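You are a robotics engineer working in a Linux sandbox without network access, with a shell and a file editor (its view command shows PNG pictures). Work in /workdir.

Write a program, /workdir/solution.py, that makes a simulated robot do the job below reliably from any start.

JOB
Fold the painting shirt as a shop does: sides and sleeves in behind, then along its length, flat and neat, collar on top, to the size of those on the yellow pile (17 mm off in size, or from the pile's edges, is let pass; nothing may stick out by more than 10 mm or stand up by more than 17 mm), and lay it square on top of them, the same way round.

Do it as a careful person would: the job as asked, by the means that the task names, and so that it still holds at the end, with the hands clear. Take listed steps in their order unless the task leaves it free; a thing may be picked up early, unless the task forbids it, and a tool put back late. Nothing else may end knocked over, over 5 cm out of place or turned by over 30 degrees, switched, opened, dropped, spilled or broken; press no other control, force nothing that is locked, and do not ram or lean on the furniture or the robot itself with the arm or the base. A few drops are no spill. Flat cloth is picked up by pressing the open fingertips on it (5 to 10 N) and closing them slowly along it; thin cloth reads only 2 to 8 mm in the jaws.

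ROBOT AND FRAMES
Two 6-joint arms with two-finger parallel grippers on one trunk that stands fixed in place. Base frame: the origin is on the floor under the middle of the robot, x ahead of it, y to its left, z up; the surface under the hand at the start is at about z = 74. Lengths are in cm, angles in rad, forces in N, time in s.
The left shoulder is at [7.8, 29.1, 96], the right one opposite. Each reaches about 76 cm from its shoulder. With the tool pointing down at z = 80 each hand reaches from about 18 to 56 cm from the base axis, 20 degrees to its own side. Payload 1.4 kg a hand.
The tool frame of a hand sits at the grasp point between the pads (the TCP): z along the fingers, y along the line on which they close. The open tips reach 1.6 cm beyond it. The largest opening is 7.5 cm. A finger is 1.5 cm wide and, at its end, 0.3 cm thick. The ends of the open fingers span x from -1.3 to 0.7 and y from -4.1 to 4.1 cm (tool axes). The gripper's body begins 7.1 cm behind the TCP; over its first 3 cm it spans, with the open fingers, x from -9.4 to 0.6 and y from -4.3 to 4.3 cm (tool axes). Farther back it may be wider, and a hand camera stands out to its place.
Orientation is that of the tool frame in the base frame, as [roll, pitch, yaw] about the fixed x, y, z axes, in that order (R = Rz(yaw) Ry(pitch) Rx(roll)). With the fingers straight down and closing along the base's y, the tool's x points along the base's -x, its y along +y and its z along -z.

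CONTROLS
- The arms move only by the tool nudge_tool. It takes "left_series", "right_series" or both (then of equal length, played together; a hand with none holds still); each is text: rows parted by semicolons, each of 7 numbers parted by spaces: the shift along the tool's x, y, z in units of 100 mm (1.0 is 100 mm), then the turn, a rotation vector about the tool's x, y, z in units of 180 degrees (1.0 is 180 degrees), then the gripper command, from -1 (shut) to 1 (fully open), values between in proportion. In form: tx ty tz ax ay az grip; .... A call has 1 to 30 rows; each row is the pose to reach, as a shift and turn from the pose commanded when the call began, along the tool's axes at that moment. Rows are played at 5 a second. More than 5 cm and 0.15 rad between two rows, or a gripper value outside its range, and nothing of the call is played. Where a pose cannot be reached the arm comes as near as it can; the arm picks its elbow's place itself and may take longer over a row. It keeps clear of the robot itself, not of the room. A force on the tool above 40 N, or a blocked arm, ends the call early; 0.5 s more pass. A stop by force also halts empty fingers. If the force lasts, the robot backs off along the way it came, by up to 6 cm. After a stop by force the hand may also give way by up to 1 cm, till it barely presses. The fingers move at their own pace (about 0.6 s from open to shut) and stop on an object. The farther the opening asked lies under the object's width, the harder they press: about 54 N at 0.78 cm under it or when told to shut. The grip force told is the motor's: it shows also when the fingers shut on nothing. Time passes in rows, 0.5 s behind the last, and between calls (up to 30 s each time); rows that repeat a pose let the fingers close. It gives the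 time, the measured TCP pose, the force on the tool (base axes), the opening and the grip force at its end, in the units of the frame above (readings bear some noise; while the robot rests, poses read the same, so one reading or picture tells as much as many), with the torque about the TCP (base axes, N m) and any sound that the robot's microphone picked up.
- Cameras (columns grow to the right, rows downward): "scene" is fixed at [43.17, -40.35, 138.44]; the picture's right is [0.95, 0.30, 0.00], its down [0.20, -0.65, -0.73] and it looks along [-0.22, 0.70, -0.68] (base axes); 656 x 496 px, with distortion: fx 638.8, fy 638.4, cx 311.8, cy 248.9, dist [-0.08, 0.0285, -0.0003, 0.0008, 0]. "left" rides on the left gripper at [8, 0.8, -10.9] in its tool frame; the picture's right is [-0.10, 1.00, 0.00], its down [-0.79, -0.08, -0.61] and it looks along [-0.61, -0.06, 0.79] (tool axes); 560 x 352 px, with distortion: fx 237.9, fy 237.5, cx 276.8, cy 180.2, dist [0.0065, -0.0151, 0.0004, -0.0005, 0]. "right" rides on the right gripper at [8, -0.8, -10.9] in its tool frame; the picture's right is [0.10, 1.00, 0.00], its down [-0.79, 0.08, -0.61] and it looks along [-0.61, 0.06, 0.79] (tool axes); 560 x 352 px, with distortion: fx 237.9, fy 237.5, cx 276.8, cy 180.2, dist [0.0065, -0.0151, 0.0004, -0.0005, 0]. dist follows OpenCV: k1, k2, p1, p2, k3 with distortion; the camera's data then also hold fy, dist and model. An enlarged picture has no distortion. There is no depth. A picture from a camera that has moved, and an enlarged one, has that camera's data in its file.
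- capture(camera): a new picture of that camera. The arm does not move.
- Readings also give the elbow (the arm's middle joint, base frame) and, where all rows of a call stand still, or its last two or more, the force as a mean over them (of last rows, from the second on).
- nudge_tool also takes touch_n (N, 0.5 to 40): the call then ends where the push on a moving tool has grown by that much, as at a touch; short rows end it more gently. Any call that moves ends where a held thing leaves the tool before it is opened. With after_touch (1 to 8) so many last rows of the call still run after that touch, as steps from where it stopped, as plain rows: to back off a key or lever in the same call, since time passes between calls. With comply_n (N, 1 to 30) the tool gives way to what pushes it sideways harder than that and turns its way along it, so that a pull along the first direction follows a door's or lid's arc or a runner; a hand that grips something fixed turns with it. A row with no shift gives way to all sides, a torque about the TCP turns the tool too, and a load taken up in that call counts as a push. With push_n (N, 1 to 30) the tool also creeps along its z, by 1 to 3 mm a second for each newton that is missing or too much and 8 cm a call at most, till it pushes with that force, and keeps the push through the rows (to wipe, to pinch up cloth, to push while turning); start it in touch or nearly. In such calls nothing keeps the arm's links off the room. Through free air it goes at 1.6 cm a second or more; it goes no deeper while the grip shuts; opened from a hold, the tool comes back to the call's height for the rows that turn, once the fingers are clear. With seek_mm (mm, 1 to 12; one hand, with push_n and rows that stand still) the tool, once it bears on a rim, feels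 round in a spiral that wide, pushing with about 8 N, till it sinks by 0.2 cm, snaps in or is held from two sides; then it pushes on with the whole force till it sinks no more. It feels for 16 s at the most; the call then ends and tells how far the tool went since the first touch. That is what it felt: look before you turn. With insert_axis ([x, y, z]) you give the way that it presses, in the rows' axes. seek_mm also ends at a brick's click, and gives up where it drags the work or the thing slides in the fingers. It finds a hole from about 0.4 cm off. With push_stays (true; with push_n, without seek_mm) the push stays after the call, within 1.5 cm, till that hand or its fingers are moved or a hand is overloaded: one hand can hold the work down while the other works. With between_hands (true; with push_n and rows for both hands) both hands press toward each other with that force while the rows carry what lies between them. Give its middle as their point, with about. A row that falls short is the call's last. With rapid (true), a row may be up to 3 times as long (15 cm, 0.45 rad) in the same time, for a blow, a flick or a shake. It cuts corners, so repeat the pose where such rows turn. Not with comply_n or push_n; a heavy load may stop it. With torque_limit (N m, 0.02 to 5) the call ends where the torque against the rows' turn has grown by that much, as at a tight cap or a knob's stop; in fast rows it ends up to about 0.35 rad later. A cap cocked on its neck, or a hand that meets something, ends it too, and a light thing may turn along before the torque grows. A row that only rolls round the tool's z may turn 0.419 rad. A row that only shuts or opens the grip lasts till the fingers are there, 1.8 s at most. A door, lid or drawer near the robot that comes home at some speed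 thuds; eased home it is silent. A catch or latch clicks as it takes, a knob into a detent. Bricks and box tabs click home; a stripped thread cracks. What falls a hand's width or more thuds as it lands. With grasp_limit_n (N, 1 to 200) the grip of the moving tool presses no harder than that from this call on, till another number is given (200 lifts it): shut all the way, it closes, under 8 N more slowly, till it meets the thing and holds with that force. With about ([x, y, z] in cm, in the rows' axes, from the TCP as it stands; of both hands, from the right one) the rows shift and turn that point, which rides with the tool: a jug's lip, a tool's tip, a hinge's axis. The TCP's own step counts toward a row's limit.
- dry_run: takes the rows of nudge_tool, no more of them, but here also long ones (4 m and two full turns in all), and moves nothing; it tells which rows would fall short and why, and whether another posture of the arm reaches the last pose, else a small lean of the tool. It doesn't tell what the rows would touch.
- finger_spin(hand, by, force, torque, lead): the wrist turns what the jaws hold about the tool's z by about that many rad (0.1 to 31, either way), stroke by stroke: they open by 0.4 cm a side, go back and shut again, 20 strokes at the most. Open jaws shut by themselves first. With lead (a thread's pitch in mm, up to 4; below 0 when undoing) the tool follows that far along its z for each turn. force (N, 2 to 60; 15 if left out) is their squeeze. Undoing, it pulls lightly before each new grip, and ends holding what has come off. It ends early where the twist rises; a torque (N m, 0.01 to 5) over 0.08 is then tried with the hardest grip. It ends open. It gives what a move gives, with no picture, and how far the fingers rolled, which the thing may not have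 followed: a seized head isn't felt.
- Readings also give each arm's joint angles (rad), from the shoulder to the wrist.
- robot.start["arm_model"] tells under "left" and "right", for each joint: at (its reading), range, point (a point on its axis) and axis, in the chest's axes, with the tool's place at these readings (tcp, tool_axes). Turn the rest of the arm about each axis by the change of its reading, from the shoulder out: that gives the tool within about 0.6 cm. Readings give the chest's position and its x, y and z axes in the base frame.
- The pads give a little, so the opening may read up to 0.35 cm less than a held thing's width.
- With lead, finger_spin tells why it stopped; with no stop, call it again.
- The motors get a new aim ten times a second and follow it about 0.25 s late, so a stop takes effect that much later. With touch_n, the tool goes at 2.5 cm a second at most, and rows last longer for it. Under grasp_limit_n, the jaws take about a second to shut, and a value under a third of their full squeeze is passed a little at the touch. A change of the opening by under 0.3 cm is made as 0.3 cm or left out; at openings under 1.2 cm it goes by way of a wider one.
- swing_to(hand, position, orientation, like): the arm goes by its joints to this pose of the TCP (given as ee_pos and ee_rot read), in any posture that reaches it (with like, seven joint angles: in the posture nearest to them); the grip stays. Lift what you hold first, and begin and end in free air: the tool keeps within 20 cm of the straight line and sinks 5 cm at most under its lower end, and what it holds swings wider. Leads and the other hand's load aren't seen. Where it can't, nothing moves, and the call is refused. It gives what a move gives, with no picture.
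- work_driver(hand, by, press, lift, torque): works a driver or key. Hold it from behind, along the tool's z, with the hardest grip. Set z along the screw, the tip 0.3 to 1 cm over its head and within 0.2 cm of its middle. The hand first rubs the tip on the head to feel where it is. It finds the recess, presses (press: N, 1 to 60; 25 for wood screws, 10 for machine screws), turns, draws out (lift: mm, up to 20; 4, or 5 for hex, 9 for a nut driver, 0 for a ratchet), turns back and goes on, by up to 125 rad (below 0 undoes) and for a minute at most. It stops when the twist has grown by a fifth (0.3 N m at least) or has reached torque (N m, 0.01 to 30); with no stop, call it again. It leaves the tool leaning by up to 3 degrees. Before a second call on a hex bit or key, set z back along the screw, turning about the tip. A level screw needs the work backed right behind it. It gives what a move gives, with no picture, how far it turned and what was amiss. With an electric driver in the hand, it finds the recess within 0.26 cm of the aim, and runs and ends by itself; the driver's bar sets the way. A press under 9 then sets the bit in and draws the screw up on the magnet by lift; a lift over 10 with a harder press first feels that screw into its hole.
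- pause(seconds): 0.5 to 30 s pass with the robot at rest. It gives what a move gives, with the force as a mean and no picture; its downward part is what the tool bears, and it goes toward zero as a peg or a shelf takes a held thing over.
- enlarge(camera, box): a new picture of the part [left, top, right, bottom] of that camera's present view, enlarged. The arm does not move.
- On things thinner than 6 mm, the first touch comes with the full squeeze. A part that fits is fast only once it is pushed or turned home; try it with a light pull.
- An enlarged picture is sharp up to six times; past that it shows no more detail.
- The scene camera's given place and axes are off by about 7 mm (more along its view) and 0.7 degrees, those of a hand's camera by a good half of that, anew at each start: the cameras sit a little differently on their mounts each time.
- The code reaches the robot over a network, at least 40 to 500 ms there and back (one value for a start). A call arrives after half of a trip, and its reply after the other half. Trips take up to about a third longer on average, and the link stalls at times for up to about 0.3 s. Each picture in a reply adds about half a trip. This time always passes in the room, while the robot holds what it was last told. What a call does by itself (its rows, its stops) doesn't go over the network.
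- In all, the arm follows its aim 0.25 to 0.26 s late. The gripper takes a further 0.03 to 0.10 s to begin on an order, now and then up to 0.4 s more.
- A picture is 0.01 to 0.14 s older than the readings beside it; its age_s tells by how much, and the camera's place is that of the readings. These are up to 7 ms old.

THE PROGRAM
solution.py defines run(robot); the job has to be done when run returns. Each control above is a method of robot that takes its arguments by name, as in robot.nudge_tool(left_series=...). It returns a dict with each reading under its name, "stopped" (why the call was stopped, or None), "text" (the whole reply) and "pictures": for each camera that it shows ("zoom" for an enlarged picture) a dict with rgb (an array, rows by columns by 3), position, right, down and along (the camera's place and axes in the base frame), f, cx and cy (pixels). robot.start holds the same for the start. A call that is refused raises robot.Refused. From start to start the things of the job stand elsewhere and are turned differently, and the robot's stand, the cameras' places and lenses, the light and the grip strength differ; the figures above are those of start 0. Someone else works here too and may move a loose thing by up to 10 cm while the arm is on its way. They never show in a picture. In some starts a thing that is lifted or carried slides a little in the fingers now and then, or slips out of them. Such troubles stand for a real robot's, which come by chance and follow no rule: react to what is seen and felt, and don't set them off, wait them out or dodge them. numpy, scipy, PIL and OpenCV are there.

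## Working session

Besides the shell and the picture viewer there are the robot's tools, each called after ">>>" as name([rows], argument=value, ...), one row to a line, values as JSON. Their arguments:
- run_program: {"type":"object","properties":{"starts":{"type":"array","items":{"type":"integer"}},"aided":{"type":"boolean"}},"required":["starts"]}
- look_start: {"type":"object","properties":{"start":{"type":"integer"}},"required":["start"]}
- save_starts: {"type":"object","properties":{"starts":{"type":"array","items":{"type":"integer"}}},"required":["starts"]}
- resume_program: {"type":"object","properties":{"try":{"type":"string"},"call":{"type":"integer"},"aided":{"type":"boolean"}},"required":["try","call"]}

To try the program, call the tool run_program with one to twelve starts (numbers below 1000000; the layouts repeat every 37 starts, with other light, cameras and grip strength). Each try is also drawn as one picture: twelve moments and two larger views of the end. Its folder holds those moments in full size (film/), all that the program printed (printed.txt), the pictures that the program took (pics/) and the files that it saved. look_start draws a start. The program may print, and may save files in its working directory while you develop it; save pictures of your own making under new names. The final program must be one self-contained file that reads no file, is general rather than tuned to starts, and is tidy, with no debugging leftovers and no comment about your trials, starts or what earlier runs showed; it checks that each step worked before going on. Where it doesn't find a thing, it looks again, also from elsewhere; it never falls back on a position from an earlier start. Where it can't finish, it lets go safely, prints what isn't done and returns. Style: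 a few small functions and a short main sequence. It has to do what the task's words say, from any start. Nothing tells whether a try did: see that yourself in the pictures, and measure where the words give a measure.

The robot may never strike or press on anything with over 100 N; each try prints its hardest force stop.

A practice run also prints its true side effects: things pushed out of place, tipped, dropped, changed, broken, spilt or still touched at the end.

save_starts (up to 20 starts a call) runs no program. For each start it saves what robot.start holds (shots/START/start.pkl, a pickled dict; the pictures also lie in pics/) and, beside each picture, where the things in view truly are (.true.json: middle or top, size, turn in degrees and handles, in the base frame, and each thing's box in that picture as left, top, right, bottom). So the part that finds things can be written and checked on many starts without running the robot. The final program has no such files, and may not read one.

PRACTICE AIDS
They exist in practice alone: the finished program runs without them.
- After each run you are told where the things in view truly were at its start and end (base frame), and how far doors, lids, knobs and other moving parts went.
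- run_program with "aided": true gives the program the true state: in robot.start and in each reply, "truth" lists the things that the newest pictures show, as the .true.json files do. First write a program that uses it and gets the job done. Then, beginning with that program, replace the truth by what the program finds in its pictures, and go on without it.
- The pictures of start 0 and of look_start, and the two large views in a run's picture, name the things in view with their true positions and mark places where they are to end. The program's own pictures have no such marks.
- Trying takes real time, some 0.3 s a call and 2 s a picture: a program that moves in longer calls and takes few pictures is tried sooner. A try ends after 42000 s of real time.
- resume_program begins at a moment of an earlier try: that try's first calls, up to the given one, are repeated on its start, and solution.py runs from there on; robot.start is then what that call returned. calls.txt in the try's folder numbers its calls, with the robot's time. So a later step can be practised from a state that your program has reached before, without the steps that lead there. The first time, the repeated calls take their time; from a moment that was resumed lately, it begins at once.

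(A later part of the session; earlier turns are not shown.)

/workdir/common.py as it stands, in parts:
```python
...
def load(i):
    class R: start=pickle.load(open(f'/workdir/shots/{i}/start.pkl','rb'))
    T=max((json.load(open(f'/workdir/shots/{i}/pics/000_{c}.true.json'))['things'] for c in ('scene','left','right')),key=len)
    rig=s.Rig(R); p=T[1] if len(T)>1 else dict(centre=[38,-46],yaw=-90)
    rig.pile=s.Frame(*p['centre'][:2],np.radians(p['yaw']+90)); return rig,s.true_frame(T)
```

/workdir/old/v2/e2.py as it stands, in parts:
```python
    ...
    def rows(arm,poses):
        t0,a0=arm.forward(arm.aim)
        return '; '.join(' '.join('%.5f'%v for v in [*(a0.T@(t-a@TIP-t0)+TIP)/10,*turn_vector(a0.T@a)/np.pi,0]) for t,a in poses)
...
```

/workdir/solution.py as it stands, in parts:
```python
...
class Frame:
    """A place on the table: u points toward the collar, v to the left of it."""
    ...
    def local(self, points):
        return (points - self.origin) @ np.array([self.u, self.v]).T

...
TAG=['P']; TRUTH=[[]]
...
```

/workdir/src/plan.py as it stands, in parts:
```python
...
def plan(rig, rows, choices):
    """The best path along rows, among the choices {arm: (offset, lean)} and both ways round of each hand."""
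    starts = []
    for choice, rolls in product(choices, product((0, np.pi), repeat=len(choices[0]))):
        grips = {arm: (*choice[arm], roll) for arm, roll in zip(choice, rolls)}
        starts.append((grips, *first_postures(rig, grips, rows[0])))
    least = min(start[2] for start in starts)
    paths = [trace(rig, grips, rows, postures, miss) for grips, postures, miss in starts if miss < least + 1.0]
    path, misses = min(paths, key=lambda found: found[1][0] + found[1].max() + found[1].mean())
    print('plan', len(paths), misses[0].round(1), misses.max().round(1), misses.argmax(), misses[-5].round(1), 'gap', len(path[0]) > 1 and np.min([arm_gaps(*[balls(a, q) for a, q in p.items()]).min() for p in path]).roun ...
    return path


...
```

```bash
cd /workdir && cat src/job.py src/e1.py src/dbg.py build.py mock.py
```

```text
# ----------------------------------------------------------------- folding

def work_place(place, side):
    """Where the first fold lays the shirt down, so that both hands reach it well afterwards."""
    middle, angle = place.at(21.5, 0), np.clip(place.angle, 0.17, 0.26)
    x = max(middle[0] - 4, min(middle[0], 43))
    goal = Frame(x, 9 - 2 * side + 0.8 * (x - 43), angle).moved(-21.5, 0)
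    drag = min(side * (goal.at(a, 0) - place.at(a, 0))[1] for a in (0, 43))
    return Frame(goal.origin[0], goal.origin[1] + side * max(0, -drag), angle)


def fold_side(rig, shirt, side, crease, goal, drag):
    """Lift the shirt by a crease (from the middle at hem and shoulder) and lay it over its side."""
    start, end = [place.moved(0, side * crease[0], side * (crease[1] - crease[0]) / 42)
                  for place in (shirt.place, goal)]
    keys = np.array([[*line.at(0, -side * inward, height), line.angle, -side * tilt] for line, inward, height, tilt in (
        (start, 0, 0, 0), (start, 2, 5, 0), (start, 11, 16, 0), (end, 16, 18, 0), (end, 15.5, 14.5, 0),
        (end, 4, 3.3, 0.14), (end, -drag, 1.2, 0.2), (end, -drag - 2, 4, 0.2), (end, -drag - 2, 10, 0.1))])
    rows = between(keys, [2, 4, 2 + int(np.linalg.norm(keys[3, :3] - keys[2, :3]) / 4), 1, 6, 3, 2, 2])
    path = plan(rig, rows, [{rig.left: (a, 0), rig.right: (b, 0)} for a, b in ((39.8, 2.8), (2.8, 39.8))])
    pinch(rig, path[0], 4, 8)
    carry(rig, path, 2.5)
    return measure_shirt(rig, Shirt(goal.moved(0, side * (2 + drag)), {**shirt.folds, side: np.array(crease)}))


def carry(rig, path, opening):
    """Carry the pinched cloth along the path, let it go, and draw the hands away over the last rows."""
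    follow(rig, path[1:-4])
    print('held', [(a.width, (a.pose()[0] - a.true(a.aim)[0]).round(1).tolist()) for a in rig.arms])  #DEBUG
    follow(rig, path[-5:], opening)
    park(rig)


def fold_onto_pile(rig, shirt):
    """Lift the narrow shirt across its middle, so that it hangs double, and lay it on the pile."""
    left, right = shirt.folds[1], shirt.folds[-1]
    crease = shirt.place.moved(V['a'], (left.mean() - right.mean()) / 2, (np.diff(left) - np.diff(right))[0] / 86)
    half = V['half']
    pile, end = rig.pile, V['end']
    keys = np.array([[*place.at(a, 0, height), place.angle - np.pi / 2, tilt] for place, a, height, tilt in (
        (crease, 0, 0, 0), (crease, 0.8, 4, 0), (crease, 6, 22, 0), (crease, 6, V['lift'], 0), (pile, V['far'], V['lift'], 0),
        (pile, V['far'] - .5, V['down'], 0), (pile, end + 6, 9.7, 0.2), (pile, end, 6.2, 0.4), (pile, end - 1, 9.2, 0.4),
        (pile, end, 14.2, 0.2))])
    path = plan(rig, between(keys, [2, 5, 2, 9, 3, 6, 3, 2, 2]), [{rig.left: (-half, 0.9), rig.right: (half, -0.6)}])
    for postures in path[1:]:
        across = unit(rig.left.true(postures[rig.left])[0] - rig.right.true(postures[rig.right])[0])
        postures.update({arm: arm.shifted(postures[arm], V['taut'] * arm.side * across) for arm in rig.arms})
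    pinch(rig, path[0], V['w'], 9)
    follow(rig, path[1:19]); snap(rig, 'hang'); path = path[18:]  #DEBUG
    carry(rig, path, 3)


# ---------------------------------------------------------------- the pile

def within_reach(pile):
    """A place to which the pile can be slid sideways, and where both hands reach it."""
    x, y = pile.origin[:2]
    if y > min(-23, 8 - x) - 0 and y > -29 and pile.angle > -5 * DEGREE:
        return pile
    way = max(-25 - y, 3)
    wanted = np.clip(1.5 * DEGREE * (x - 30) - 0.3 * pile.angle + 5 * DEGREE, 0, 25 * DEGREE)
    swing = np.clip(wanted - pile.angle, -2.2 * DEGREE * way, 2.2 * DEGREE * way)
    return Frame(max(x - way * np.tan(pile.angle + swing / 2), min(x + 2, 34)), y + way, pile.angle + swing)


def push_pile(rig, now, goal):
    """Push the lowest shirt from now to goal with the open fingers, along an arc."""
    arm, way, swing = rig.right, goal.origin - now.origin, goal.angle - now.angle
    face = max(range(4), key=lambda k: -way @ heading(now.angle + swing / 2 + k * np.pi / 2))
    edge = 10.0 if face % 2 else 12.0

    def row(share, gap, height):
        angle = now.angle + share * swing + face * np.pi / 2
        middle = now.origin + share * way + share * (1 - share) * swing / 2 * np.cross(way, UP)
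        return [*middle + (edge + gap) * heading(angle) + height * UP, angle, 0]

    shares = np.linspace(0, 1, 2 + int(np.linalg.norm(way) / 1.2))
    h = V['h']
    rows = [row(0, 3.5, 9), row(0, 3.5, 4), row(0, 3.5, h), row(0, 1.5, h), *[row(share, 0, h) for share in shares],
            row(1, 0, h), row(1, 3, h), row(1, 4, 6), row(1, 4, 14)]
    rig.pile = None
    path = plan(rig, np.array(rows), [{arm: (0, -V['lean'])}])
    approach(rig, {arm: arm.true(path[0][arm])}, path[0], OPEN)
    follow(rig, path, OPEN)
    park(rig)
V={}
BASE=dict(c1=(9,8.7),c2=(8,8),drag=2.5,a=20.5,half=4,end=-9.3,lift=28,far=11,down=26,taut=.8,w=5,h=1.3,lean=.25,pat=0)
VAR={4:{},20:dict(pat=5.2),22:dict(c1=(9.3,9),c2=(7.8,7.6),pat=5.2),23:dict(half=3.5),31:dict(c1=(8.8,8.4),c2=(8.3,8.3),pat=4.8),32:dict(half=5),
     34:dict(half=5,w=6,taut=1.2),6:dict(w=4),8:dict(w=6,far=13),9:dict(far=10,end=-8.8,pat=5.2),14:dict(c1=(9,8.2),c2=(8.5,7.8),taut=1.2),3:dict(drag=1,pat=4.8)}
def check(rig,pile):
    views=look_down(rig,[rig.right],pile.at(0,0,5),(.7,-.7)); report_pile(rig,*fit_pile(views,pile,3)); report_shirt(slabs(TRUTH[0])[1])
def run(robot):
    robot=spy(robot); rig=Rig(robot); V.update(BASE); V.update(VAR.get(layout(robot),{})); print(VAR.get(layout(robot))); t=time.time()
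    try:
        TAG[0]='P'; shirt=Shirt(find_shirt(rig),{}); print('shirt err',fmt(true_frame(robot.start['truth']).way_to(shirt.place)))
        home=find_pile(rig,shirt,[np.array([38,-40,74.])]); save(rig)
        side=-1 if shirt.place.origin[1]>13 and shirt.place.origin[0]<26 else 1
        TAG[0]='A'; shirt=fold_side(rig,shirt,side,V['c1'],work_place(shirt.place,side),V['drag']); report_shirt(shirt.place)
        TAG[0]='B'; shirt=fold_side(rig,shirt,-side,V['c2'],shirt.place,V['drag']); report_shirt(shirt.place)
        TAG[0]='N'; near=within_reach(home[0]); print('near',fmt(near.values()))
        if near is not home[0]: push_pile(rig,home[0],near)
        pile=find_pile(rig,shirt,[near.origin]); save(rig,shirt=(shirt.place.values(),shirt.folds))
        TAG[0]='C'; fold_onto_pile(rig,shirt); check(rig,pile[1]); save(rig); sides(rig,pile[1],'C')
        if V['pat']:
            TAG[0]='E'; pat(rig,pile[1],[(-9.5,4,1.57),(-9.5,-4,1.57),(-2,7,0),(-2,-7,0),(5,7,0),(5,-7,0)],V['pat']); check(rig,pile[1]); sides(rig,pile[1],'E')
        if near is not home[0]:
            TAG[0]='D'; push_pile(rig,pile[0],home[0]); check(rig,home[1])
    except (Failed,robot.Refused) as e: print('FAIL',e)
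    print('real',time.time()-t)


import pickle, time, builtins
def true_frame(truth):
    s=[t for t in truth if t['name']=='painting shirt'][0]
    c=np.array(s['own_corners']); hm=(c[0]+c[1])/2; v=c[3]-c[2]+c[0]-c[1]
    return Frame(hm[0],hm[1],np.arctan2(-v[0],v[1]))
LAY=[(44.9,9.9),(42.0,-0.6),(46.4,-3.0),(43.5,-10.2),(51.6,15.1),(52.3,-6.6),(46.9,5.5),(44.4,13.0),(47.2,1.3),(44.8,6.5),(43.8,2.5),(46.8,12.1),(42.5,4.7),(49.1,2.1),(47.1,0.0),(46.0,-1.4),(46.9,1.8),(46.2,0.1),(52.3,10.9),(50.9,6.9),(42.2,13.9),(50.7,8.5),(45.9,0.9),(43.9,2.6),(47.0,6.8),(43.1,6.0),(43.3,2.0),(46.9,2.2),(43.6,4.6),(43.9,6.9),(43.3,-2.7),(46.0,4.4),(45.7,1.2),(47.6,-4.3),(43.5,11.2),(52.8,6.2),(50.1,7.1)]
def layout(robot):
    s=[t for t in robot.start['truth'] if t['name']=='painting shirt'][0]
    return int(np.linalg.norm(np.array(LAY)-s['centre'][:2],axis=1).argmin())
def print(*a):
    with open('log.txt','a') as f: builtins.print(*a,file=f)
TAG=['P']; TRUTH=[[]]
def spy(robot):
    class R:
        def __getattr__(s,k): return getattr(robot,k)
        def capture(s,**k):
            r=robot.capture(**k); TRUTH[0]=r.get('truth',[]); return r
    return R()
def slabs(T):
    return [Frame(*t['centre'][:2],np.radians(t['yaw']+90)) for t in sorted([t for t in T if t['name'].startswith('folded')],key=lambda t:t['centre'][2])]
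def fmt(v): return '(%.1f %.1f %.0f)'%(v[0],v[1],np.degrees(v[2]))
def snap(rig,tag,cams=('scene','left','right')):
    for c in cams: cv2.imwrite('s_%s_%s.png'%(tag,c),rig.robot.capture(camera=c)['pictures'][c]['rgb'][...,::-1])
def keep(rig,views,target):
    for v in views: v.picture['target']=target; v.picture['truth']=TRUTH[0]
    pickle.dump([(v.camera(),v.picture) for v in views],open('views_%s.pkl'%TAG[0],'wb'))
def report_pile(rig,places,miss):
    T=slabs(TRUTH[0]); print('pile',TAG[0],fmt(places[-1].values()),'miss %.2f'%miss,'err',*[fmt(t.way_to(p)) for t,p in zip(T+T[-1:],places)],'lower',len(T)>1 and fmt(T[1].way_to(T[0])))
def report_shirt(F):
    for t in TRUTH[0]:
        if t['name']=='painting shirt': print(TAG[0],'corners',F.local(np.array(t['own_corners']+[t['neck']])).round(1).tolist(),'top',t['top_z'])
def save(rig,**k):
    pickle.dump(dict(arms=[vars(a) for a in rig.arms],pile=rig.pile.values(),**k),open('state_%s.pkl'%TAG[0],'wb')); print(TAG[0],'ends at',rig.t)
def resume_rig(robot):
    rig=Rig.__new__(Rig); rig.robot=robot; st=pickle.loads(STATE); rig.arms=[]
    for d in st['arms']:
        a=Arm.__new__(Arm); vars(a).update(d); a.read(robot.start); rig.arms.append(a)
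    rig.left,rig.right=rig.arms; rig.t=0; rig.pile=Frame(*st['pile'])
    return rig,st
def sides(rig,F,tag,z=9.5):
    o=[]
    for a,b in ((rig.left,-np.pi/2),(rig.right,np.pi/2)):
        P,m=min((first_postures(rig,{a:(0,l,0)},[*F.at(0,a.side*19,z),F.angle+b,0]) for l in (1.15,)),key=lambda f:f[1])
        up=reach(rig,{a:(a.true(P[a])[0]+14*UP,a.true(P[a])[1])},P)[0]
        if m<1.5 and travel(rig,a,up[a]):
            follow(rig,[P],OPEN); v=View(rig,a); o.append((v.camera(),v.picture)); follow(rig,[up],OPEN); park(rig)
    pickle.dump((o,F.values()),open('side_%s.pkl'%tag,'wb'))
def pat(rig,F,spots,h):
    a=rig.right
    for u,v,yaw in spots:
        P=plan(rig,np.array([[*F.at(u,v,z),F.angle+yaw,0] for z in (h,h,8.5,13)]),[{a:(0,0)}])
        if travel(rig,a,P[-1][a]): follow(rig,P[2::-1],6); print('pat',a.force,a.pose()[0][2]); follow(rig,P[2:],6)
    park(rig)
"build.py parts... [state.pkl]: joins src parts into solution.py"
import sys,pickle,json,numpy as np
out=''
for p in sys.argv[1:]:
    if p.endswith('.pkl'): out+='\nSTATE=%r\n'%open(p,'rb').read()
    elif '=' in p: out+='\n'+p+'\n'
    else: out+=open(f'/workdir/src/{p}.py').read()
open('/workdir/solution.py','w').write(out)
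"kinematic stand-in: checks that plans exist and rows are legal"
import solution as s, pickle, json, numpy as np, sys, os
class Mock:
    class Refused(Exception): pass
    def __init__(m,i):
        m.start=pickle.load(open(f'/workdir/shots/{i}/start.pkl','rb'))
        m.start['truth']=max((json.load(open(f'/workdir/shots/{i}/pics/000_{c}.true.json'))['things'] for c in ('scene','left','right')),key=len); m.t=0
        if len(m.start['truth'])<3: m.start['truth']+=[dict(name='folded',centre=[38,-46,z],yaw=-90) for z in (75,77)]
        s.TRUTH[0]=m.start['truth']; PILE[0]=s.slabs(m.start['truth'])[0]
    def swing_to(m,**k): m.t+=2; return dict(stopped=None,text='',t=m.t)
    def nudge_tool(m,**k):
        for n,v in k.items():
            if 'series' in n:
                r=np.array([[0]*7]+[[float(x) for x in row.split()] for row in v.split(';')]); R=s.Rotation.from_rotvec(r[:,3:6]*np.pi)
                assert np.linalg.norm(np.diff(r[:,:3],axis=0),axis=1).max()<.5 and (R[1:]*R[:-1].inv()).magnitude().max()<.15 and abs(r[:,6]).max()<=1 and len(r)<=31
        m.t+=len(r)*.2+.5
        return dict(stopped=None,text='',t=m.t)
PILE=[0]
def take(rig,reply,moved):
    rig.t=reply['t']
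    for a in rig.arms:
        a.joints=a.aim; a.force=np.array([0,0,max(0,20*(74.1-a.pose()[0][2]))]); a.width=max(a.opening,.39)
s.Rig.take=take
for k in 'snap keep save report_shirt report_pile'.split(): setattr(s,k,lambda *a,**k:None)
s.View=lambda rig,arm:1; s.check=s.sides=lambda *a:None
def fs(rig):
    S=s.true_frame(rig.robot.start['truth']); s.park(rig); m=S.at(23,0)
    for a in rig.arms: s.look(rig,a,[a.solve_view(m+[-b,o*a.side,u],m,r) for b,o,u,r in s.OUTLOOKS])
    return S
def fp(rig,shirt,spots,layers=2):
    s.look_down(rig,[rig.right],PILE[0].origin+4*s.UP,(.7,-.7)); rig.pile=PILE[0]; return [PILE[0]]*layers
def ms(rig,e): s.look_down(rig,rig.arms,e.place.at(22,0),(e.place.angle+1.57,)); return e
pp=s.push_pile
def push(rig,now,goal,*a): pp(rig,now,goal,*a); PILE[0]=goal
s.find_shirt=fs; s.find_pile=fp; s.measure_shirt=ms; s.push_pile=push
def pr(*a):
    if a[0]=='plan': print('%.1f/%.1f@%d'%a[2:5]+(' g%.0f'%a[7] if a[7] is not False else ''),end=' | ')
    elif str(a[0]) in ('FAIL',) or str(a[0]).startswith('Not'): print(*a,end=' | ')
s.print=pr
if __name__=='__main__':
    for i in (map(int,sys.argv[1:]) if len(sys.argv)>1 else s.VAR): print('\n',i,end=' '); s.run(Mock(i))
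```

```bash
cd /workdir && export OMP_NUM_THREADS=1 && sed -i 's/misses\[-5\]/misses[-1]/' src/plan.py && sed -i 's/if y > min(-23, 8 - x) - 0 and y > -29 and pile.angle > -5 \* DEGREE:/if y > np.clip(8 - x, -29, -23) and pile.angle > -5 * DEGREE:/' src/job.py && python build.py core plan see job dbg e1 && time (python mock.py $(seq 0 18) > m1.txt & python mock.py $(seq 19 36) > m2.txt; wait); cat m1.txt m2.txt | cut -c1-230
```

```text
 0 0.9/1.3@23 g4 | 0.9/1.5@9 g5 | 0.0/0.0@18 | 0.6/0.7@18 g5 | 0.0/0.0@18 | 
 1 1.3/1.4@6 g4 | 0.9/1.4@9 g5 | 0.0/0.0@0 | 1.2/1.4@18 g2 | 0.0/0.0@26 | 
 2 1.3/1.4@6 g3 | 1.1/1.6@9 g4 | 0.1/0.1@0 | 0.6/1.2@30 g5 | 0.0/0.0@0 | 
 3 1.2/1.6@6 g4 | 1.0/1.4@9 g5 | 0.0/0.0@0 | 0.6/1.1@18 g5 | 0.0/0.0@0 | 0.0/0.0@0 | 0.0/0.0@3 | 0.0/0.0@3 | 0.0/0.0@3 | 0.0/0.0@3 | 0.0/0.0@26 | 
 4 3.5/3.5@0 g2 | 1.4/2.4@9 g3 | 0.8/1.5@18 g5 | 
 5 1.6/1.9@6 g3 | 1.5/1.6@10 g3 | 0.0/0.0@28 | 0.6/1.5@18 g5 | 0.0/0.0@28 | 
 6 1.9/1.9@0 g2 | 1.1/1.7@9 g5 | 0.0/0.1@20 | 0.6/1.5@18 g5 | 0.0/0.0@20 | 
 7 1.5/1.7@6 g3 | 1.3/1.4@9 g4 | 0.6/1.2@32 g5 | 
 8 0.4/1.2@9 g4 | 0.9/1.3@9 g5 | 0.0/0.0@25 | 0.6/1.0@18 g5 | 0.0/0.0@25 | 
 9 1.6/1.7@6 g2 | 1.3/1.8@9 g3 | 0.0/0.0@0 | 0.6/1.0@30 g5 | 0.0/0.0@0 | 0.0/0.0@0 | 0.0/0.0@3 | 0.0/0.0@3 | 0.0/0.0@3 | 0.0/0.0@3 | 0.0/0.0@0 | 
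 10 1.8/1.8@0 g2 | 1.0/1.6@9 g5 | 0.0/0.0@0 | 0.6/0.9@18 g5 | 0.0/0.0@19 | 
 11 1.7/1.9@21 g2 | 1.2/1.8@9 g3 | 0.1/0.3@14 | 0.6/2.0@18 g5 | 0.0/0.0@14 | 
 12 1.6/1.7@20 g2 | 1.2/1.5@9 g4 | 0.0/0.0@22 | 0.6/1.4@18 g5 | 0.0/0.0@22 | 
 13 1.3/1.6@21 g2 | 1.1/1.6@9 g5 | 0.1/0.1@0 | 0.6/1.0@30 g5 | 0.0/0.0@23 | 
 14 1.2/1.3@22 g3 | 1.0/1.4@9 g5 | 0.0/0.1@24 | 0.6/1.8@18 g5 | 0.0/0.0@25 | 
 15 1.6/1.6@0 g2 | 1.1/1.6@9 g5 | 0.0/0.0@0 | 0.6/1.1@30 g5 | 0.0/0.0@0 | 
 16 1.4/1.4@6 g4 | 1.1/1.5@9 g4 | 0.0/0.0@14 | 0.6/1.1@30 g5 | 0.0/0.0@12 | 
 17 0.7/1.2@6 g5 | 0.9/1.3@9 g5 | 0.0/0.0@0 | 0.6/1.0@18 g5 | 0.0/0.0@26 | 
 18 1.6/1.9@23 g2 | 1.4/1.7@9 g2 | 0.0/0.0@17 | 0.6/1.5@18 g5 | 0.0/0.0@18 | 
 19 1.3/1.7@23 g3 | 1.2/1.7@9 g4 | 0.3/0.3@0 | 0.6/1.0@18 g5 | 0.0/0.0@24 | 
 20 1.4/1.7@6 g3 | 0.9/1.2@9 g4 | 0.0/0.0@0 | 0.6/1.0@18 g5 | 0.0/0.0@0 | 0.0/0.0@0 | 0.0/0.0@3 | 0.0/0.0@3 | 0.0/0.0@3 | 0.0/0.0@3 | 0.0/0.0@18 | 
 21 1.2/1.3@23 g4 | 1.0/1.5@9 g5 | 0.2/0.2@0 | 0.6/1.0@18 g5 | 0.0/0.0@17 | 
 22 1.3/1.4@22 g3 | 1.1/1.6@9 g5 | 0.0/0.0@21 | 0.8/0.8@18 g5 | 0.0/0.0@0 | 0.0/0.0@0 | 0.0/0.0@3 | 0.0/0.0@3 | 0.0/0.0@3 | 0.0/0.0@3 | 0.0/0.0@21 | 
 23 1.3/1.3@22 g2 | 1.0/1.5@9 g5 | 0.0/0.0@0 | 0.8/1.3@32 g4 | 0.0/0.0@0 | 
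 24 0.9/1.2@9 g5 | 0.9/1.3@9 g5 | 0.0/0.0@0 | 0.6/1.4@31 g5 | 0.0/0.0@0 | 
 25 0.9/1.2@23 g5 | 0.9/1.4@9 g5 | 0.0/0.0@0 | 0.6/1.2@30 g5 | 0.0/0.0@22 | 
 26 1.6/1.6@0 g2 | 1.0/1.5@9 g5 | 0.0/0.0@0 | 0.6/0.9@31 g5 | 0.0/0.0@0 | 
 27 1.4/1.6@22 g2 | 1.1/1.5@9 g5 | 0.0/0.0@0 | 0.6/1.2@18 g5 | 0.0/0.0@22 | 
 28 1.8/1.8@0 g2 | 1.0/1.7@9 g4 | 0.2/0.2@0 | 0.6/1.3@30 g5 | 0.0/0.0@23 | 
 29 0.9/1.2@23 g4 | 0.9/1.4@9 g5 | 0.0/0.0@0 | 0.6/0.7@32 g5 | 0.0/0.0@17 | 
 30 1.5/1.5@0 g3 | 1.0/1.5@9 g5 | 0.0/0.0@0 | 0.6/1.2@30 g5 | 0.0/0.0@19 | 
 31 1.3/1.4@23 g4 | 1.1/1.5@9 g5 | 0.0/0.0@14 | 0.6/1.1@18 g5 | 0.0/0.0@0 | 0.0/0.0@0 | 0.0/0.0@3 | 0.0/0.0@3 | 0.0/0.0@3 | 0.0/0.0@3 | 0.0/0.0@14 | 
 32 1.0/1.3@22 g4 | 1.0/1.5@9 g5 | 0.0/0.0@25 | 0.3/1.0@18 g7 | 0.0/0.0@25 | 
 33 1.2/1.5@6 g4 | 1.1/1.5@9 g5 | 0.0/0.0@0 | 0.6/1.2@30 g5 | 0.0/0.0@0 | 
 34 1.0/1.4@23 g4 | 0.9/1.6@9 g4 | 0.0/0.0@19 | 0.3/0.8@18 g7 | 0.0/0.0@19 | 
 35 1.3/1.5@22 g4 | 1.2/1.6@9 g5 | 0.0/0.0@17 | 0.6/1.0@18 g5 | 0.0/0.0@17 | 
 36 2.0/2.0@0 g2 | 1.2/1.9@9 g4 | 0.4/0.4@0 | 0.6/1.2@18 g5 | 0.0/0.0@21 | 
real	4m33.624s
user	7m51.310s
sys	0m0.359s
```

>>> run_program(starts=[4,20,22,23,31,32,34,6,8,9,14,3], aided=true)

```text
start 4: the program ran to its end; ended at 172 s after 113 calls; force stops 0; side effects: none; picture: runs/022_start4/film.png
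truly, at the start (base frame, cm): painting shirt middle [51.6, 15.1, 74.2], its own corners (two of the hem, then the upper outer ends) [[28.1, 31.3, 74.2], [28.8, -2.0, 74.2], [63.6, -9.9, 74.3], [62.6, 40.6, 74.3]], the middle of its top edge [71.9, 15.5, 74.2], 100% lying open; folded painting shirt middle [38.6, -28.6, 77.1], turned -60.0 degrees; folded painting shirt middle [39.1, -28.1, 75.0], turned -62.0 degrees
truly, at the end (base frame, cm): painting shirt middle [38.6, -29.9, 79.4], its own corners (two of the hem, then the upper outer ends) [[44.3, -22.4, 78.5], [46.9, -29.2, 78.6], [45.1, -24.8, 79.2], [44.2, -30.9, 79.1]], the middle of its top edge [49.2, -24.6, 78.3], 28% lying open; folded painting shirt middle [38.6, -28.6, 77.1], turned -60.0 degrees; folded painting shirt middle [39.1, -28.1, 75.0], turned -62.0 degrees

start 20: the program ran to its end; ended at 209 s after 150 calls; force stops 0; side effects: none; picture: runs/022_start20/film.png
truly, at the start (base frame, cm): painting shirt middle [42.2, 13.9, 74.2], its own corners (two of the hem, then the upper outer ends) [[20.3, 32.2, 74.2], [17.9, -1.0, 74.2], [51.8, -12.1, 74.3], [55.5, 38.2, 74.3]], the middle of its top edge [62.4, 12.4, 74.2], 100% lying open; folded painting shirt middle [36.1, -37.0, 77.1], turned -87.0 degrees; folded painting shirt middle [37.2, -36.4, 75.0], turned -90.0 degrees
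truly, at the end (base frame, cm): painting shirt middle [35.5, -36.7, 79.4], its own corners (two of the hem, then the upper outer ends) [[42.4, -35.1, 78.8], [44.7, -39.5, 78.7], [39.1, -35.0, 79.1], [42.2, -41.3, 79.6]], the middle of its top edge [47.8, -35.7, 78.3], 28% lying open; folded painting shirt middle [36.3, -36.5, 77.1], turned -90.0 degrees; folded painting shirt middle [37.5, -36.2, 75.0], turned -90.0 degrees

start 22: the program ran to its end; ended at 263 s after 156 calls; force stops 0; side effects: none; picture: runs/022_start22/film.png
truly, at the start (base frame, cm): painting shirt middle [45.9, 0.9, 74.2], its own corners (two of the hem, then the upper outer ends) [[20.2, 13.3, 74.2], [26.0, -19.5, 74.2], [61.5, -22.0, 74.3], [52.9, 27.7, 74.3]], the middle of its top edge [65.9, 4.4, 74.2], 100% lying open; folded painting shirt middle [32.9, -40.6, 77.1], turned -112.0 degrees; folded painting shirt middle [33.8, -40.2, 75.0], turned -115.0 degrees
truly, at the end (base frame, cm): painting shirt middle [33.7, -40.0, 79.4], its own corners (two of the hem, then the upper outer ends) [[44.2, -36.6, 78.6], [37.2, -50.9, 78.7], [40.4, -38.4, 79.2], [36.8, -42.4, 78.8]], the middle of its top edge [44.2, -46.8, 78.3], 30% lying open; folded painting shirt middle [34.3, -40.2, 77.1], turned -113.0 degrees; folded painting shirt middle [35.1, -40.2, 75.0], turned -114.0 degrees

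start 23: the program ran to its end; ended at 219 s after 126 calls; force stops 0; side effects: none; picture: runs/022_start23/film.png
truly, at the start (base frame, cm): painting shirt middle [43.9, 2.6, 74.2], its own corners (two of the hem, then the upper outer ends) [[18.6, 15.8, 74.2], [23.3, -17.1, 74.2], [58.8, -20.8, 74.3], [51.7, 29.2, 74.3]], the middle of its top edge [64.0, 5.5, 74.2], 100% lying open; folded painting shirt middle [31.0, -32.4, 77.1], turned -90.0 degrees; folded painting shirt middle [32.0, -32.1, 75.0], turned -92.0 degrees
truly, at the end (base frame, cm): painting shirt middle [30.6, -32.0, 79.7], its own corners (two of the hem, then the upper outer ends) [[38.8, -26.3, 78.6], [36.4, -33.1, 78.7], [35.8, -27.0, 80.3], [37.2, -35.0, 79.2]], the middle of its top edge [42.5, -33.3, 78.3], 26% lying open; folded painting shirt middle [31.5, -31.7, 77.1], turned -91.0 degrees; folded painting shirt middle [32.5, -31.7, 75.0], turned -92.0 degrees

start 31: the program ran to its end; ended at 221 s after 158 calls; force stops 0; side effects: none; picture: runs/022_start31/film.png
truly, at the start (base frame, cm): painting shirt middle [46.0, 4.4, 74.2], its own corners (two of the hem, then the upper outer ends) [[21.5, 19.0, 74.2], [24.4, -14.2, 74.2], [59.6, -19.8, 74.3], [55.3, 30.5, 74.3]], the middle of its top edge [66.2, 6.1, 74.2], 100% lying open; folded painting shirt middle [37.5, -32.8, 77.1], turned -84.0 degrees; folded painting shirt middle [38.7, -32.0, 75.0], turned -87.0 degrees
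truly, at the end (base frame, cm): painting shirt middle [37.2, -33.1, 79.5], its own corners (two of the hem, then the upper outer ends) [[45.4, -27.8, 78.4], [44.6, -39.0, 78.5], [43.0, -28.1, 80.2], [43.2, -37.4, 79.4]], the middle of its top edge [49.0, -33.6, 78.3], 28% lying open; folded painting shirt middle [37.8, -32.4, 77.1], turned -87.0 degrees; folded painting shirt middle [39.0, -31.9, 75.0], turned -87.0 degrees

start 32: the program ran to its end; ended at 188 s after 129 calls; force stops 0; side effects: none; picture: runs/022_start32/film.png
truly, at the start (base frame, cm): painting shirt middle [45.7, 1.2, 74.2], its own corners (two of the hem, then the upper outer ends) [[19.7, 13.0, 74.2], [26.3, -19.7, 74.2], [61.9, -21.2, 74.3], [51.9, 28.2, 74.2]], the middle of its top edge [65.6, 5.2, 74.2], 100% lying open; folded painting shirt middle [33.0, -45.5, 77.1], turned -117.0 degrees; folded painting shirt middle [33.8, -45.1, 75.0], turned -119.0 degrees
truly, at the end (base frame, cm): painting shirt middle [34.2, -45.3, 79.4], its own corners (two of the hem, then the upper outer ends) [[45.5, -39.1, 77.4], [38.3, -54.1, 78.3], [41.6, -44.5, 79.9], [39.7, -50.1, 78.3]], the middle of its top edge [44.3, -51.7, 77.8], 30% lying open; folded painting shirt middle [34.2, -45.5, 77.1], turned -119.0 degrees; folded painting shirt middle [35.0, -45.4, 75.0], turned -119.0 degrees

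start 34: the program ran to its end; ended at 196 s after 122 calls; force stops 0; side effects: none; picture: runs/022_start34/film.png
truly, at the start (base frame, cm): painting shirt middle [43.5, 11.2, 74.2], its own corners (two of the hem, then the upper outer ends) [[17.1, 22.0, 74.2], [24.8, -10.4, 74.2], [60.5, -10.8, 74.3], [48.8, 38.4, 74.3]], the middle of its top edge [63.2, 15.8, 74.2], 100% lying open; folded painting shirt middle [34.5, -37.1, 77.1], turned -106.0 degrees; folded painting shirt middle [35.5, -37.1, 75.0], turned -108.0 degrees
truly, at the end (base frame, cm): painting shirt middle [33.9, -35.9, 79.5], its own corners (two of the hem, then the upper outer ends) [[43.5, -32.2, 78.5], [39.0, -42.1, 78.6], [41.7, -34.9, 78.9], [38.6, -37.4, 78.6]], the middle of its top edge [45.7, -39.6, 78.3], 30% lying open; folded painting shirt middle [36.1, -35.8, 77.1], turned -105.0 degrees; folded painting shirt middle [37.0, -36.3, 75.0], turned -105.0 degrees

start 6: the program ran to its end; ended at 195 s after 126 calls; force stops 0; side effects: none; picture: runs/022_start6/film.png
truly, at the start (base frame, cm): painting shirt middle [46.9, 5.5, 74.2], its own corners (two of the hem, then the upper outer ends) [[24.2, 22.7, 74.2], [23.3, -10.5, 74.2], [57.7, -20.0, 74.3], [59.0, 30.4, 74.3]], the middle of its top edge [67.2, 5.0, 74.2], 100% lying open; folded painting shirt middle [44.1, -38.4, 77.1], turned -95.0 degrees; folded painting shirt middle [45.1, -38.5, 75.0], turned -97.0 degrees
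truly, at the end (base frame, cm): painting shirt middle [45.5, -38.5, 79.1], its own corners (two of the hem, then the upper outer ends) [[54.0, -32.4, 78.7], [50.1, -46.9, 76.1], [55.2, -46.2, 77.1], [53.0, -39.4, 78.3]], the middle of its top edge [57.3, -37.6, 78.1], 33% lying open; folded painting shirt middle [45.5, -37.2, 77.1], turned -94.0 degrees; folded painting shirt middle [46.6, -37.1, 75.0], turned -93.0 degrees

start 8: the program ran to its end; ended at 249 s after 129 calls; force stops 0; side effects: none; picture: runs/022_start8/film.png
truly, at the start (base frame, cm): painting shirt middle [47.2, 1.3, 74.2], its own corners (two of the hem, then the upper outer ends) [[19.1, 6.1, 74.2], [33.6, -23.8, 74.2], [68.5, -16.4, 74.3], [46.5, 29.0, 74.3]], the middle of its top edge [65.4, 10.1, 74.2], 100% lying open; folded painting shirt middle [34.0, -45.3, 77.1], turned -120.0 degrees; folded painting shirt middle [34.8, -45.0, 75.0], turned -123.0 degrees
truly, at the end (base frame, cm): painting shirt middle [35.0, -44.7, 79.4], its own corners (two of the hem, then the upper outer ends) [[43.5, -46.0, 78.5], [41.1, -51.3, 78.6], [43.4, -45.7, 79.2], [39.7, -51.7, 79.0]], the middle of its top edge [45.2, -50.0, 78.3], 29% lying open; folded painting shirt middle [35.6, -45.3, 77.1], turned -121.0 degrees; folded painting shirt middle [36.3, -45.2, 75.0], turned -122.0 degrees

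start 9: the program ran to its end; ended at 267 s after 157 calls; force stops 0; side effects: none; picture: runs/022_start9/film.png
truly, at the start (base frame, cm): painting shirt middle [44.8, 6.5, 74.2], its own corners (two of the hem, then the upper outer ends) [[23.1, 25.0, 74.2], [20.4, -8.2, 74.2], [54.2, -19.5, 74.3], [58.3, 30.8, 74.3]], the middle of its top edge [65.0, 4.9, 74.2], 100% lying open; folded painting shirt middle [33.3, -33.7, 77.1], turned -81.0 degrees; folded painting shirt middle [34.4, -32.6, 75.0], turned -84.0 degrees
truly, at the end (base frame, cm): painting shirt middle [33.7, -33.3, 79.8], its own corners (two of the hem, then the upper outer ends) [[39.6, -28.9, 78.4], [39.5, -33.7, 78.6], [39.1, -29.4, 79.1], [39.7, -35.3, 78.4]], the middle of its top edge [45.7, -32.5, 76.8], 25% lying open; folded painting shirt middle [33.6, -32.8, 77.1], turned -83.0 degrees; folded painting shirt middle [34.7, -32.1, 75.0], turned -84.0 degrees

start 14: the program ran to its end; ended at 196 s after 128 calls; force stops 0; side effects: sh pile was pushed out of place; picture: runs/022_start14/film.png
truly, at the start (base frame, cm): painting shirt middle [47.1, 0.0, 74.2], its own corners (two of the hem, then the upper outer ends) [[21.2, 11.9, 74.2], [27.6, -20.8, 74.2], [63.2, -22.5, 74.3], [53.5, 27.0, 74.3]], the middle of its top edge [67.0, 3.9, 74.2], 100% lying open; folded painting shirt middle [45.3, -45.6, 77.1], turned -114.0 degrees; folded painting shirt middle [46.2, -45.2, 75.0], turned -117.0 degrees
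truly, at the end (base frame, cm): painting shirt middle [44.2, -43.5, 79.6], its own corners (two of the hem, then the upper outer ends) [[53.0, -44.5, 78.6], [50.2, -50.6, 78.7], [51.5, -40.9, 80.3], [49.0, -45.7, 79.6]], the middle of its top edge [54.9, -48.9, 78.3], 27% lying open; folded painting shirt middle [46.0, -44.1, 77.1], turned -116.0 degrees; folded painting shirt middle [48.4, -39.6, 75.0], turned -104.0 degrees

start 3: the program ran to its end; ended at 240 s after 160 calls; force stops 0; side effects: none; picture: runs/022_start3/film.png
truly, at the start (base frame, cm): painting shirt middle [43.5, -10.2, 74.2], its own corners (two of the hem, then the upper outer ends) [[19.5, 5.2, 74.2], [21.3, -28.1, 74.2], [56.4, -34.7, 74.3], [53.6, 15.7, 74.3]], the middle of its top edge [63.8, -9.0, 74.2], 100% lying open; folded painting shirt middle [36.2, -46.3, 77.1], turned -106.0 degrees; folded painting shirt middle [37.2, -46.2, 75.0], turned -108.0 degrees
truly, at the end (base frame, cm): painting shirt middle [36.2, -45.6, 79.5], its own corners (two of the hem, then the upper outer ends) [[45.4, -46.2, 78.6], [41.5, -51.3, 78.6], [41.8, -42.8, 79.9], [40.0, -49.4, 78.7]], the middle of its top edge [48.1, -48.8, 78.3], 27% lying open; folded painting shirt middle [37.0, -45.6, 77.1], turned -108.0 degrees; folded painting shirt middle [37.9, -45.9, 75.0], turned -108.0 degrees
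```

```bash
cd /workdir && export OMP_NUM_THREADS=1 && cat fin.py && python fin.py 022 C 6 9 && grep -h -E "FAIL|STOP" runs/022_*/log.txt | cut -c1-120 | sort | uniq -c | sort -rn | head
```

```text
"fin.py RUN TAG [cols] [k]: rectified views of the shirt on the pile, with its sizes"
import sys,glob,pickle,cv2,numpy as np,re
import solution as s
from scipy import ndimage as ndi
def rect(cam,p,F,z,k,h):
    eye,view=cam; a,b=np.meshgrid(-np.arange(-h,h,1/k),-np.arange(-h+1,h-1,1/k),indexing='ij')
    X=F.origin+a[...,None]*F.u+b[...,None]*F.v; X[...,2]=z
    Y=(X-eye)@view; n=Y[...,:2]/np.maximum(Y[...,2:],1e-3); r=np.minimum((n*n).sum(-1),3); d=p['dist']; n=n*(1+d[0]*r+d[1]*r*r)[...,None]
    return cv2.remap(p['rgb'][...,::-1].copy(),np.float32(n[...,0]*p['f']+p['cx']),np.float32(n[...,1]*p['fy']+p['cy']),cv2.INTER_CUBIC)
if __name__=='__main__':
    A=sys.argv; ims=[]; cols=int(A[3]) if len(A)>3 else 6; k=float(A[4]) if len(A)>4 else 9; h=15
    for f in sorted(glob.glob(f'/workdir/runs/{A[1]}_*/views_{A[2]}.pkl')):
        V=pickle.load(open(f,'rb')); d=f.rsplit('/',1)[0]; F=s.Frame(*pickle.load(open(d+'/state_N.pkl','rb'))['pile'])
        R=[rect(c,p,F,79.3,k,h) for c,p in V]; im=R[0].copy(); hole=ndi.binary_dilation(im.sum(2)==0,iterations=4); im[hole]=R[-1][hole]
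        cv2.rectangle(im,(int((h-1-9.45)*k),int((h-11.45)*k)),(int((h-1+9.45)*k),int((h+11.45)*k)),(0,0,255)); cv2.rectangle(im,(int((h-1-11.15)*k),int((h-13.15)*k)),(int((h-1+11.15)*k),int((h+13.15)*k)),(255,255,255))
        m=s.colours(dict(rgb=im[...,::-1]))[0]; m=ndi.binary_fill_holes(m); l=ndi.label(m)[0]; m=ndi.binary_erosion(l==l[int(h*k),int(h*k)])
        T=[t for t in V[0][1]['truth'] if t['name']=='painting shirt']; top=T[0]['top_z']-78.2 if T else 0
        cv2.putText(im,'%s W%.1f L%.1f H%.1f'%(d.split('start')[-1],m.any(0).sum()/k,m.any(1).sum()/k,top),(2,12),0,.45,(0,0,0),1); ims.append(im)
    ims+=[ims[0]*0]*(-len(ims)%cols)
    cv2.imwrite('/workdir/pics/C.png',np.vstack([np.hstack(ims[i:i+cols]) for i in range(0,len(ims),cols)]))
      3 STOP stopped in row 6 (left hand): the held thing left the tool; the commanded pose is now the measured one ['left_ft_fo
      3 STOP stopped in row 5 (left hand): the held thing left the tool; the commanded pose is now the measured one ['left_ft_fo
      2 STOP stopped in row 5 (right hand): the held thing left the tool; the commanded pose is now the measured one ['left_ft_f
      1 STOP stopped in row 7 (left hand): the held thing left the tool; the commanded pose is now the measured one ['left_ft_fo
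```

View /workdir/pics/C.png

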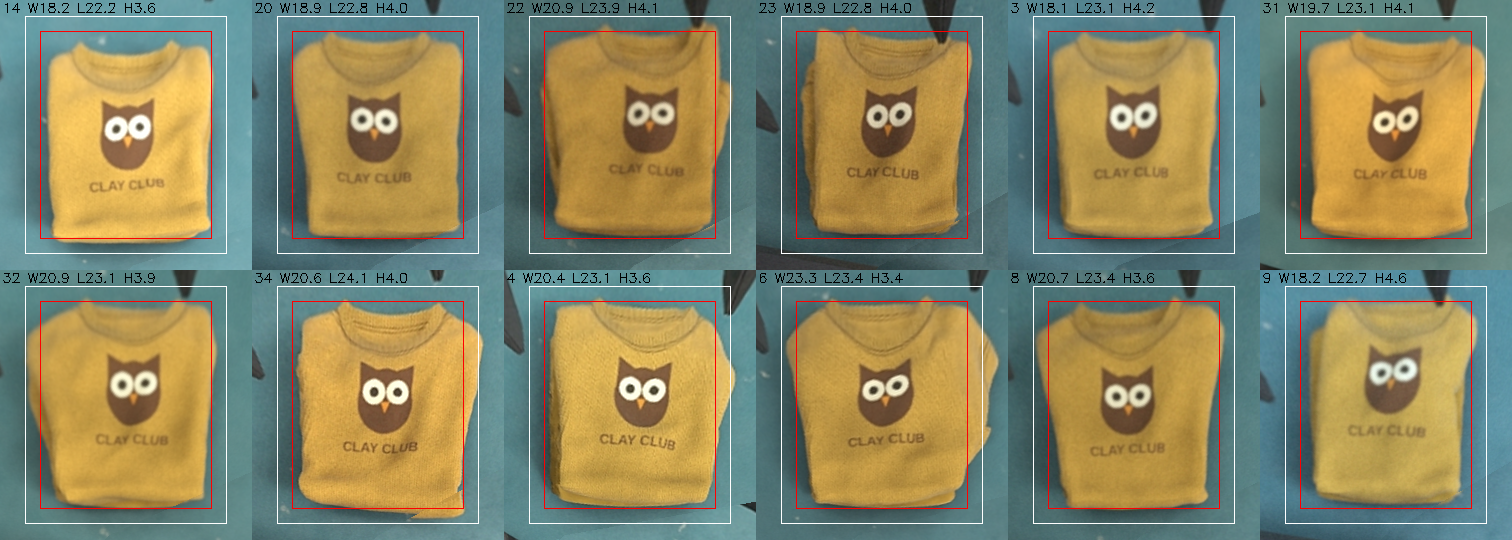

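```bash
cd /workdir && export OMP_NUM_THREADS=1 && python fin.py 022 E 5 9 && for s in 4 20 22 23 31 32 34 6 8 9 14 3; do echo "== $s $(head -1 runs/022_start$s/log.txt)"; grep -E "^folds|corners" runs/022_start$s/log.txt | sed -E 's/corners.*top/top/; s/folds \[[^]]*\] [-0-9.]+ //; s/ eyes.*//' | tr '\n' ';'; echo; done; ls runs/022_start20
```

```text
== 4 {}
[1] [7.7 9.3];A top 76.3;[1, -1] [10.7  7.4  5.9  8.8];B top 76.9;C top 81.8;
== 20 {'pat': 5.2}
[-1] [8.4 8.9];A top 76.3;[-1, 1] [9.8 9.2 7.4 7.3];B top 76.5;C top 82.2;E top 81.4;D top 81.4;
== 22 {'c1': (9.3, 9), 'c2': (7.8, 7.6), 'pat': 5.2}
[1] [8.3 9.4];A top 76.1;[1, -1] [10.4  9.1  8.3  5.6];B top 77.1;C top 82.3;E top 82.2;D top 82.1;
== 23 {'half': 3.5}
[1] [8.1 8.3];A top 76.0;[1, -1] [8.  7.  9.1 7.8];B top 76.6;C top 82.2;D top 82.2;
== 31 {'c1': (8.8, 8.4), 'c2': (8.3, 8.3), 'pat': 4.8}
[1] [8.1 8.2];A top 76.2;[1, -1] [11.7  6.9  6.5  8.9];B top 76.4;C top 82.3;E top 82.1;D top 82.1;
== 32 {'half': 5}
[1] [7.3 8.7];A top 76.2;[1, -1] [8.  7.9 8.5 7.4];B top 76.7;C top 82.1;D top 82.1;
== 34 {'half': 5, 'w': 6, 'taut': 1.2}
[1] [8.  8.4];A top 76.3;[1, -1] [8.7 7.9 9.  8.7];B top 76.6;C top 82.2;D top 82.2;
== 6 {'w': 4}
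[1] [8.5 8.3];A top 76.4;[1, -1] [9.4 7.2 7.3 7.8];B top 76.6;C top 81.6;D top 81.6;
== 8 {'w': 6, 'far': 13}
[1] [7.2 8.3];A top 76.1;[1, -1] [8.6 6.7 7.7 8.3];B top 76.7;C top 81.8;D top 81.8;
== 9 {'far': 10, 'end': -8.8, 'pat': 5.2}
[1] [7.8 8.9];A top 76.3;[1, -1] [9.1 6.3 7.9 7.9];B top 76.7;C top 82.8;E top 82.1;D top 82.1;
== 14 {'c1': (9, 8.2), 'c2': (8.5, 7.8), 'taut': 1.2}
[1] [8.2 8.3];A top 76.4;[1, -1] [10.3  7.8  7.6  8.5];B top 76.3;C top 81.8;D top 82.0;
== 3 {'drag': 1, 'pat': 4.8}
[1] [7.6 8.7];A top 76.4;[1, -1] [7.9 7.  8.7 8.2];B top 76.7;C top 82.4;E top 81.7;D top 81.6;
calls.txt
film
film.png
log.txt
pics
printed.txt
s_hang_left.png
s_hang_right.png
s_hang_scene.png
side_C.pkl
side_E.pkl
solution.py
state_C.pkl
state_N.pkl
state_P.pkl
views_A.pkl
views_B.pkl
views_C.pkl
views_D.pkl
views_E.pkl
views_N.pkl
views_P.pkl
```

View /workdir/pics/C.png

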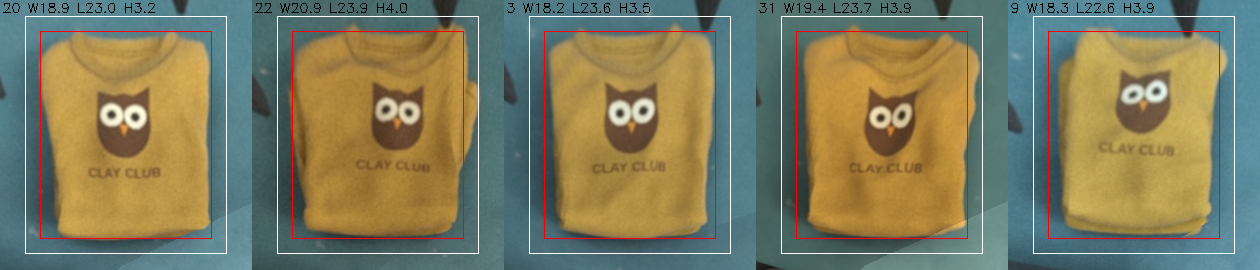

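```bash
cd /workdir && export OMP_NUM_THREADS=1 && cat > side.py <<'E'
"side.py RUN TAG starts...: side views rectified onto the vertical middle plane of the pile"
import sys,glob,pickle,cv2,numpy as np
import solution as s
def rect(cam,p,F,k,v=0):
    eye,view=cam; z,a=np.meshgrid(np.arange(11,-1,-1/k),np.arange(-16,16,1/k),indexing='ij')
    X=F.origin+a[...,None]*F.u+z[...,None]*s.UP+v*F.v
    Y=(X-eye)@view; n=Y[...,:2]/np.maximum(Y[...,2:],1e-3); r=np.minimum((n*n).sum(-1),3); d=p['dist']; n=n*(1+d[0]*r+d[1]*r*r)[...,None]
    im=cv2.remap(p['rgb'][...,::-1].copy(),np.float32(n[...,0]*p['f']+p['cx']),np.float32(n[...,1]*p['fy']+p['cy']),cv2.INTER_CUBIC)
    for h in (4.2,6.3,8.0): im[int((11-h)*k),::6]=(0,0,255)
    return im
A=sys.argv; rows=[]; k=12
for st in A[3:]:
    r=[]
    for tag in A[2]:
        try: V,F=pickle.load(open(f'runs/{A[1]}_start{st}/side_{tag}.pkl','rb'))
        except: V=[]
        F=s.Frame(*F) if V else F
        q=[rect(c,p,F,k) for c,p in V]
        for im,(c,p) in zip(q,V): cv2.putText(im,'%s %s eye v%.0f z%.1f'%(st,tag,F.local(c[0])[1],c[0][2]-74),(2,12),0,.45,(0,0,0),1)
        r+=q+[np.zeros((12*k,32*k,3),np.uint8)]*(2-len(q))
    rows.append(np.hstack(r))
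cv2.imwrite('pics/S.png',np.vstack(rows))
E
python side.py 022 CE 20 22 3 31 9
```

```text
(no output)
```

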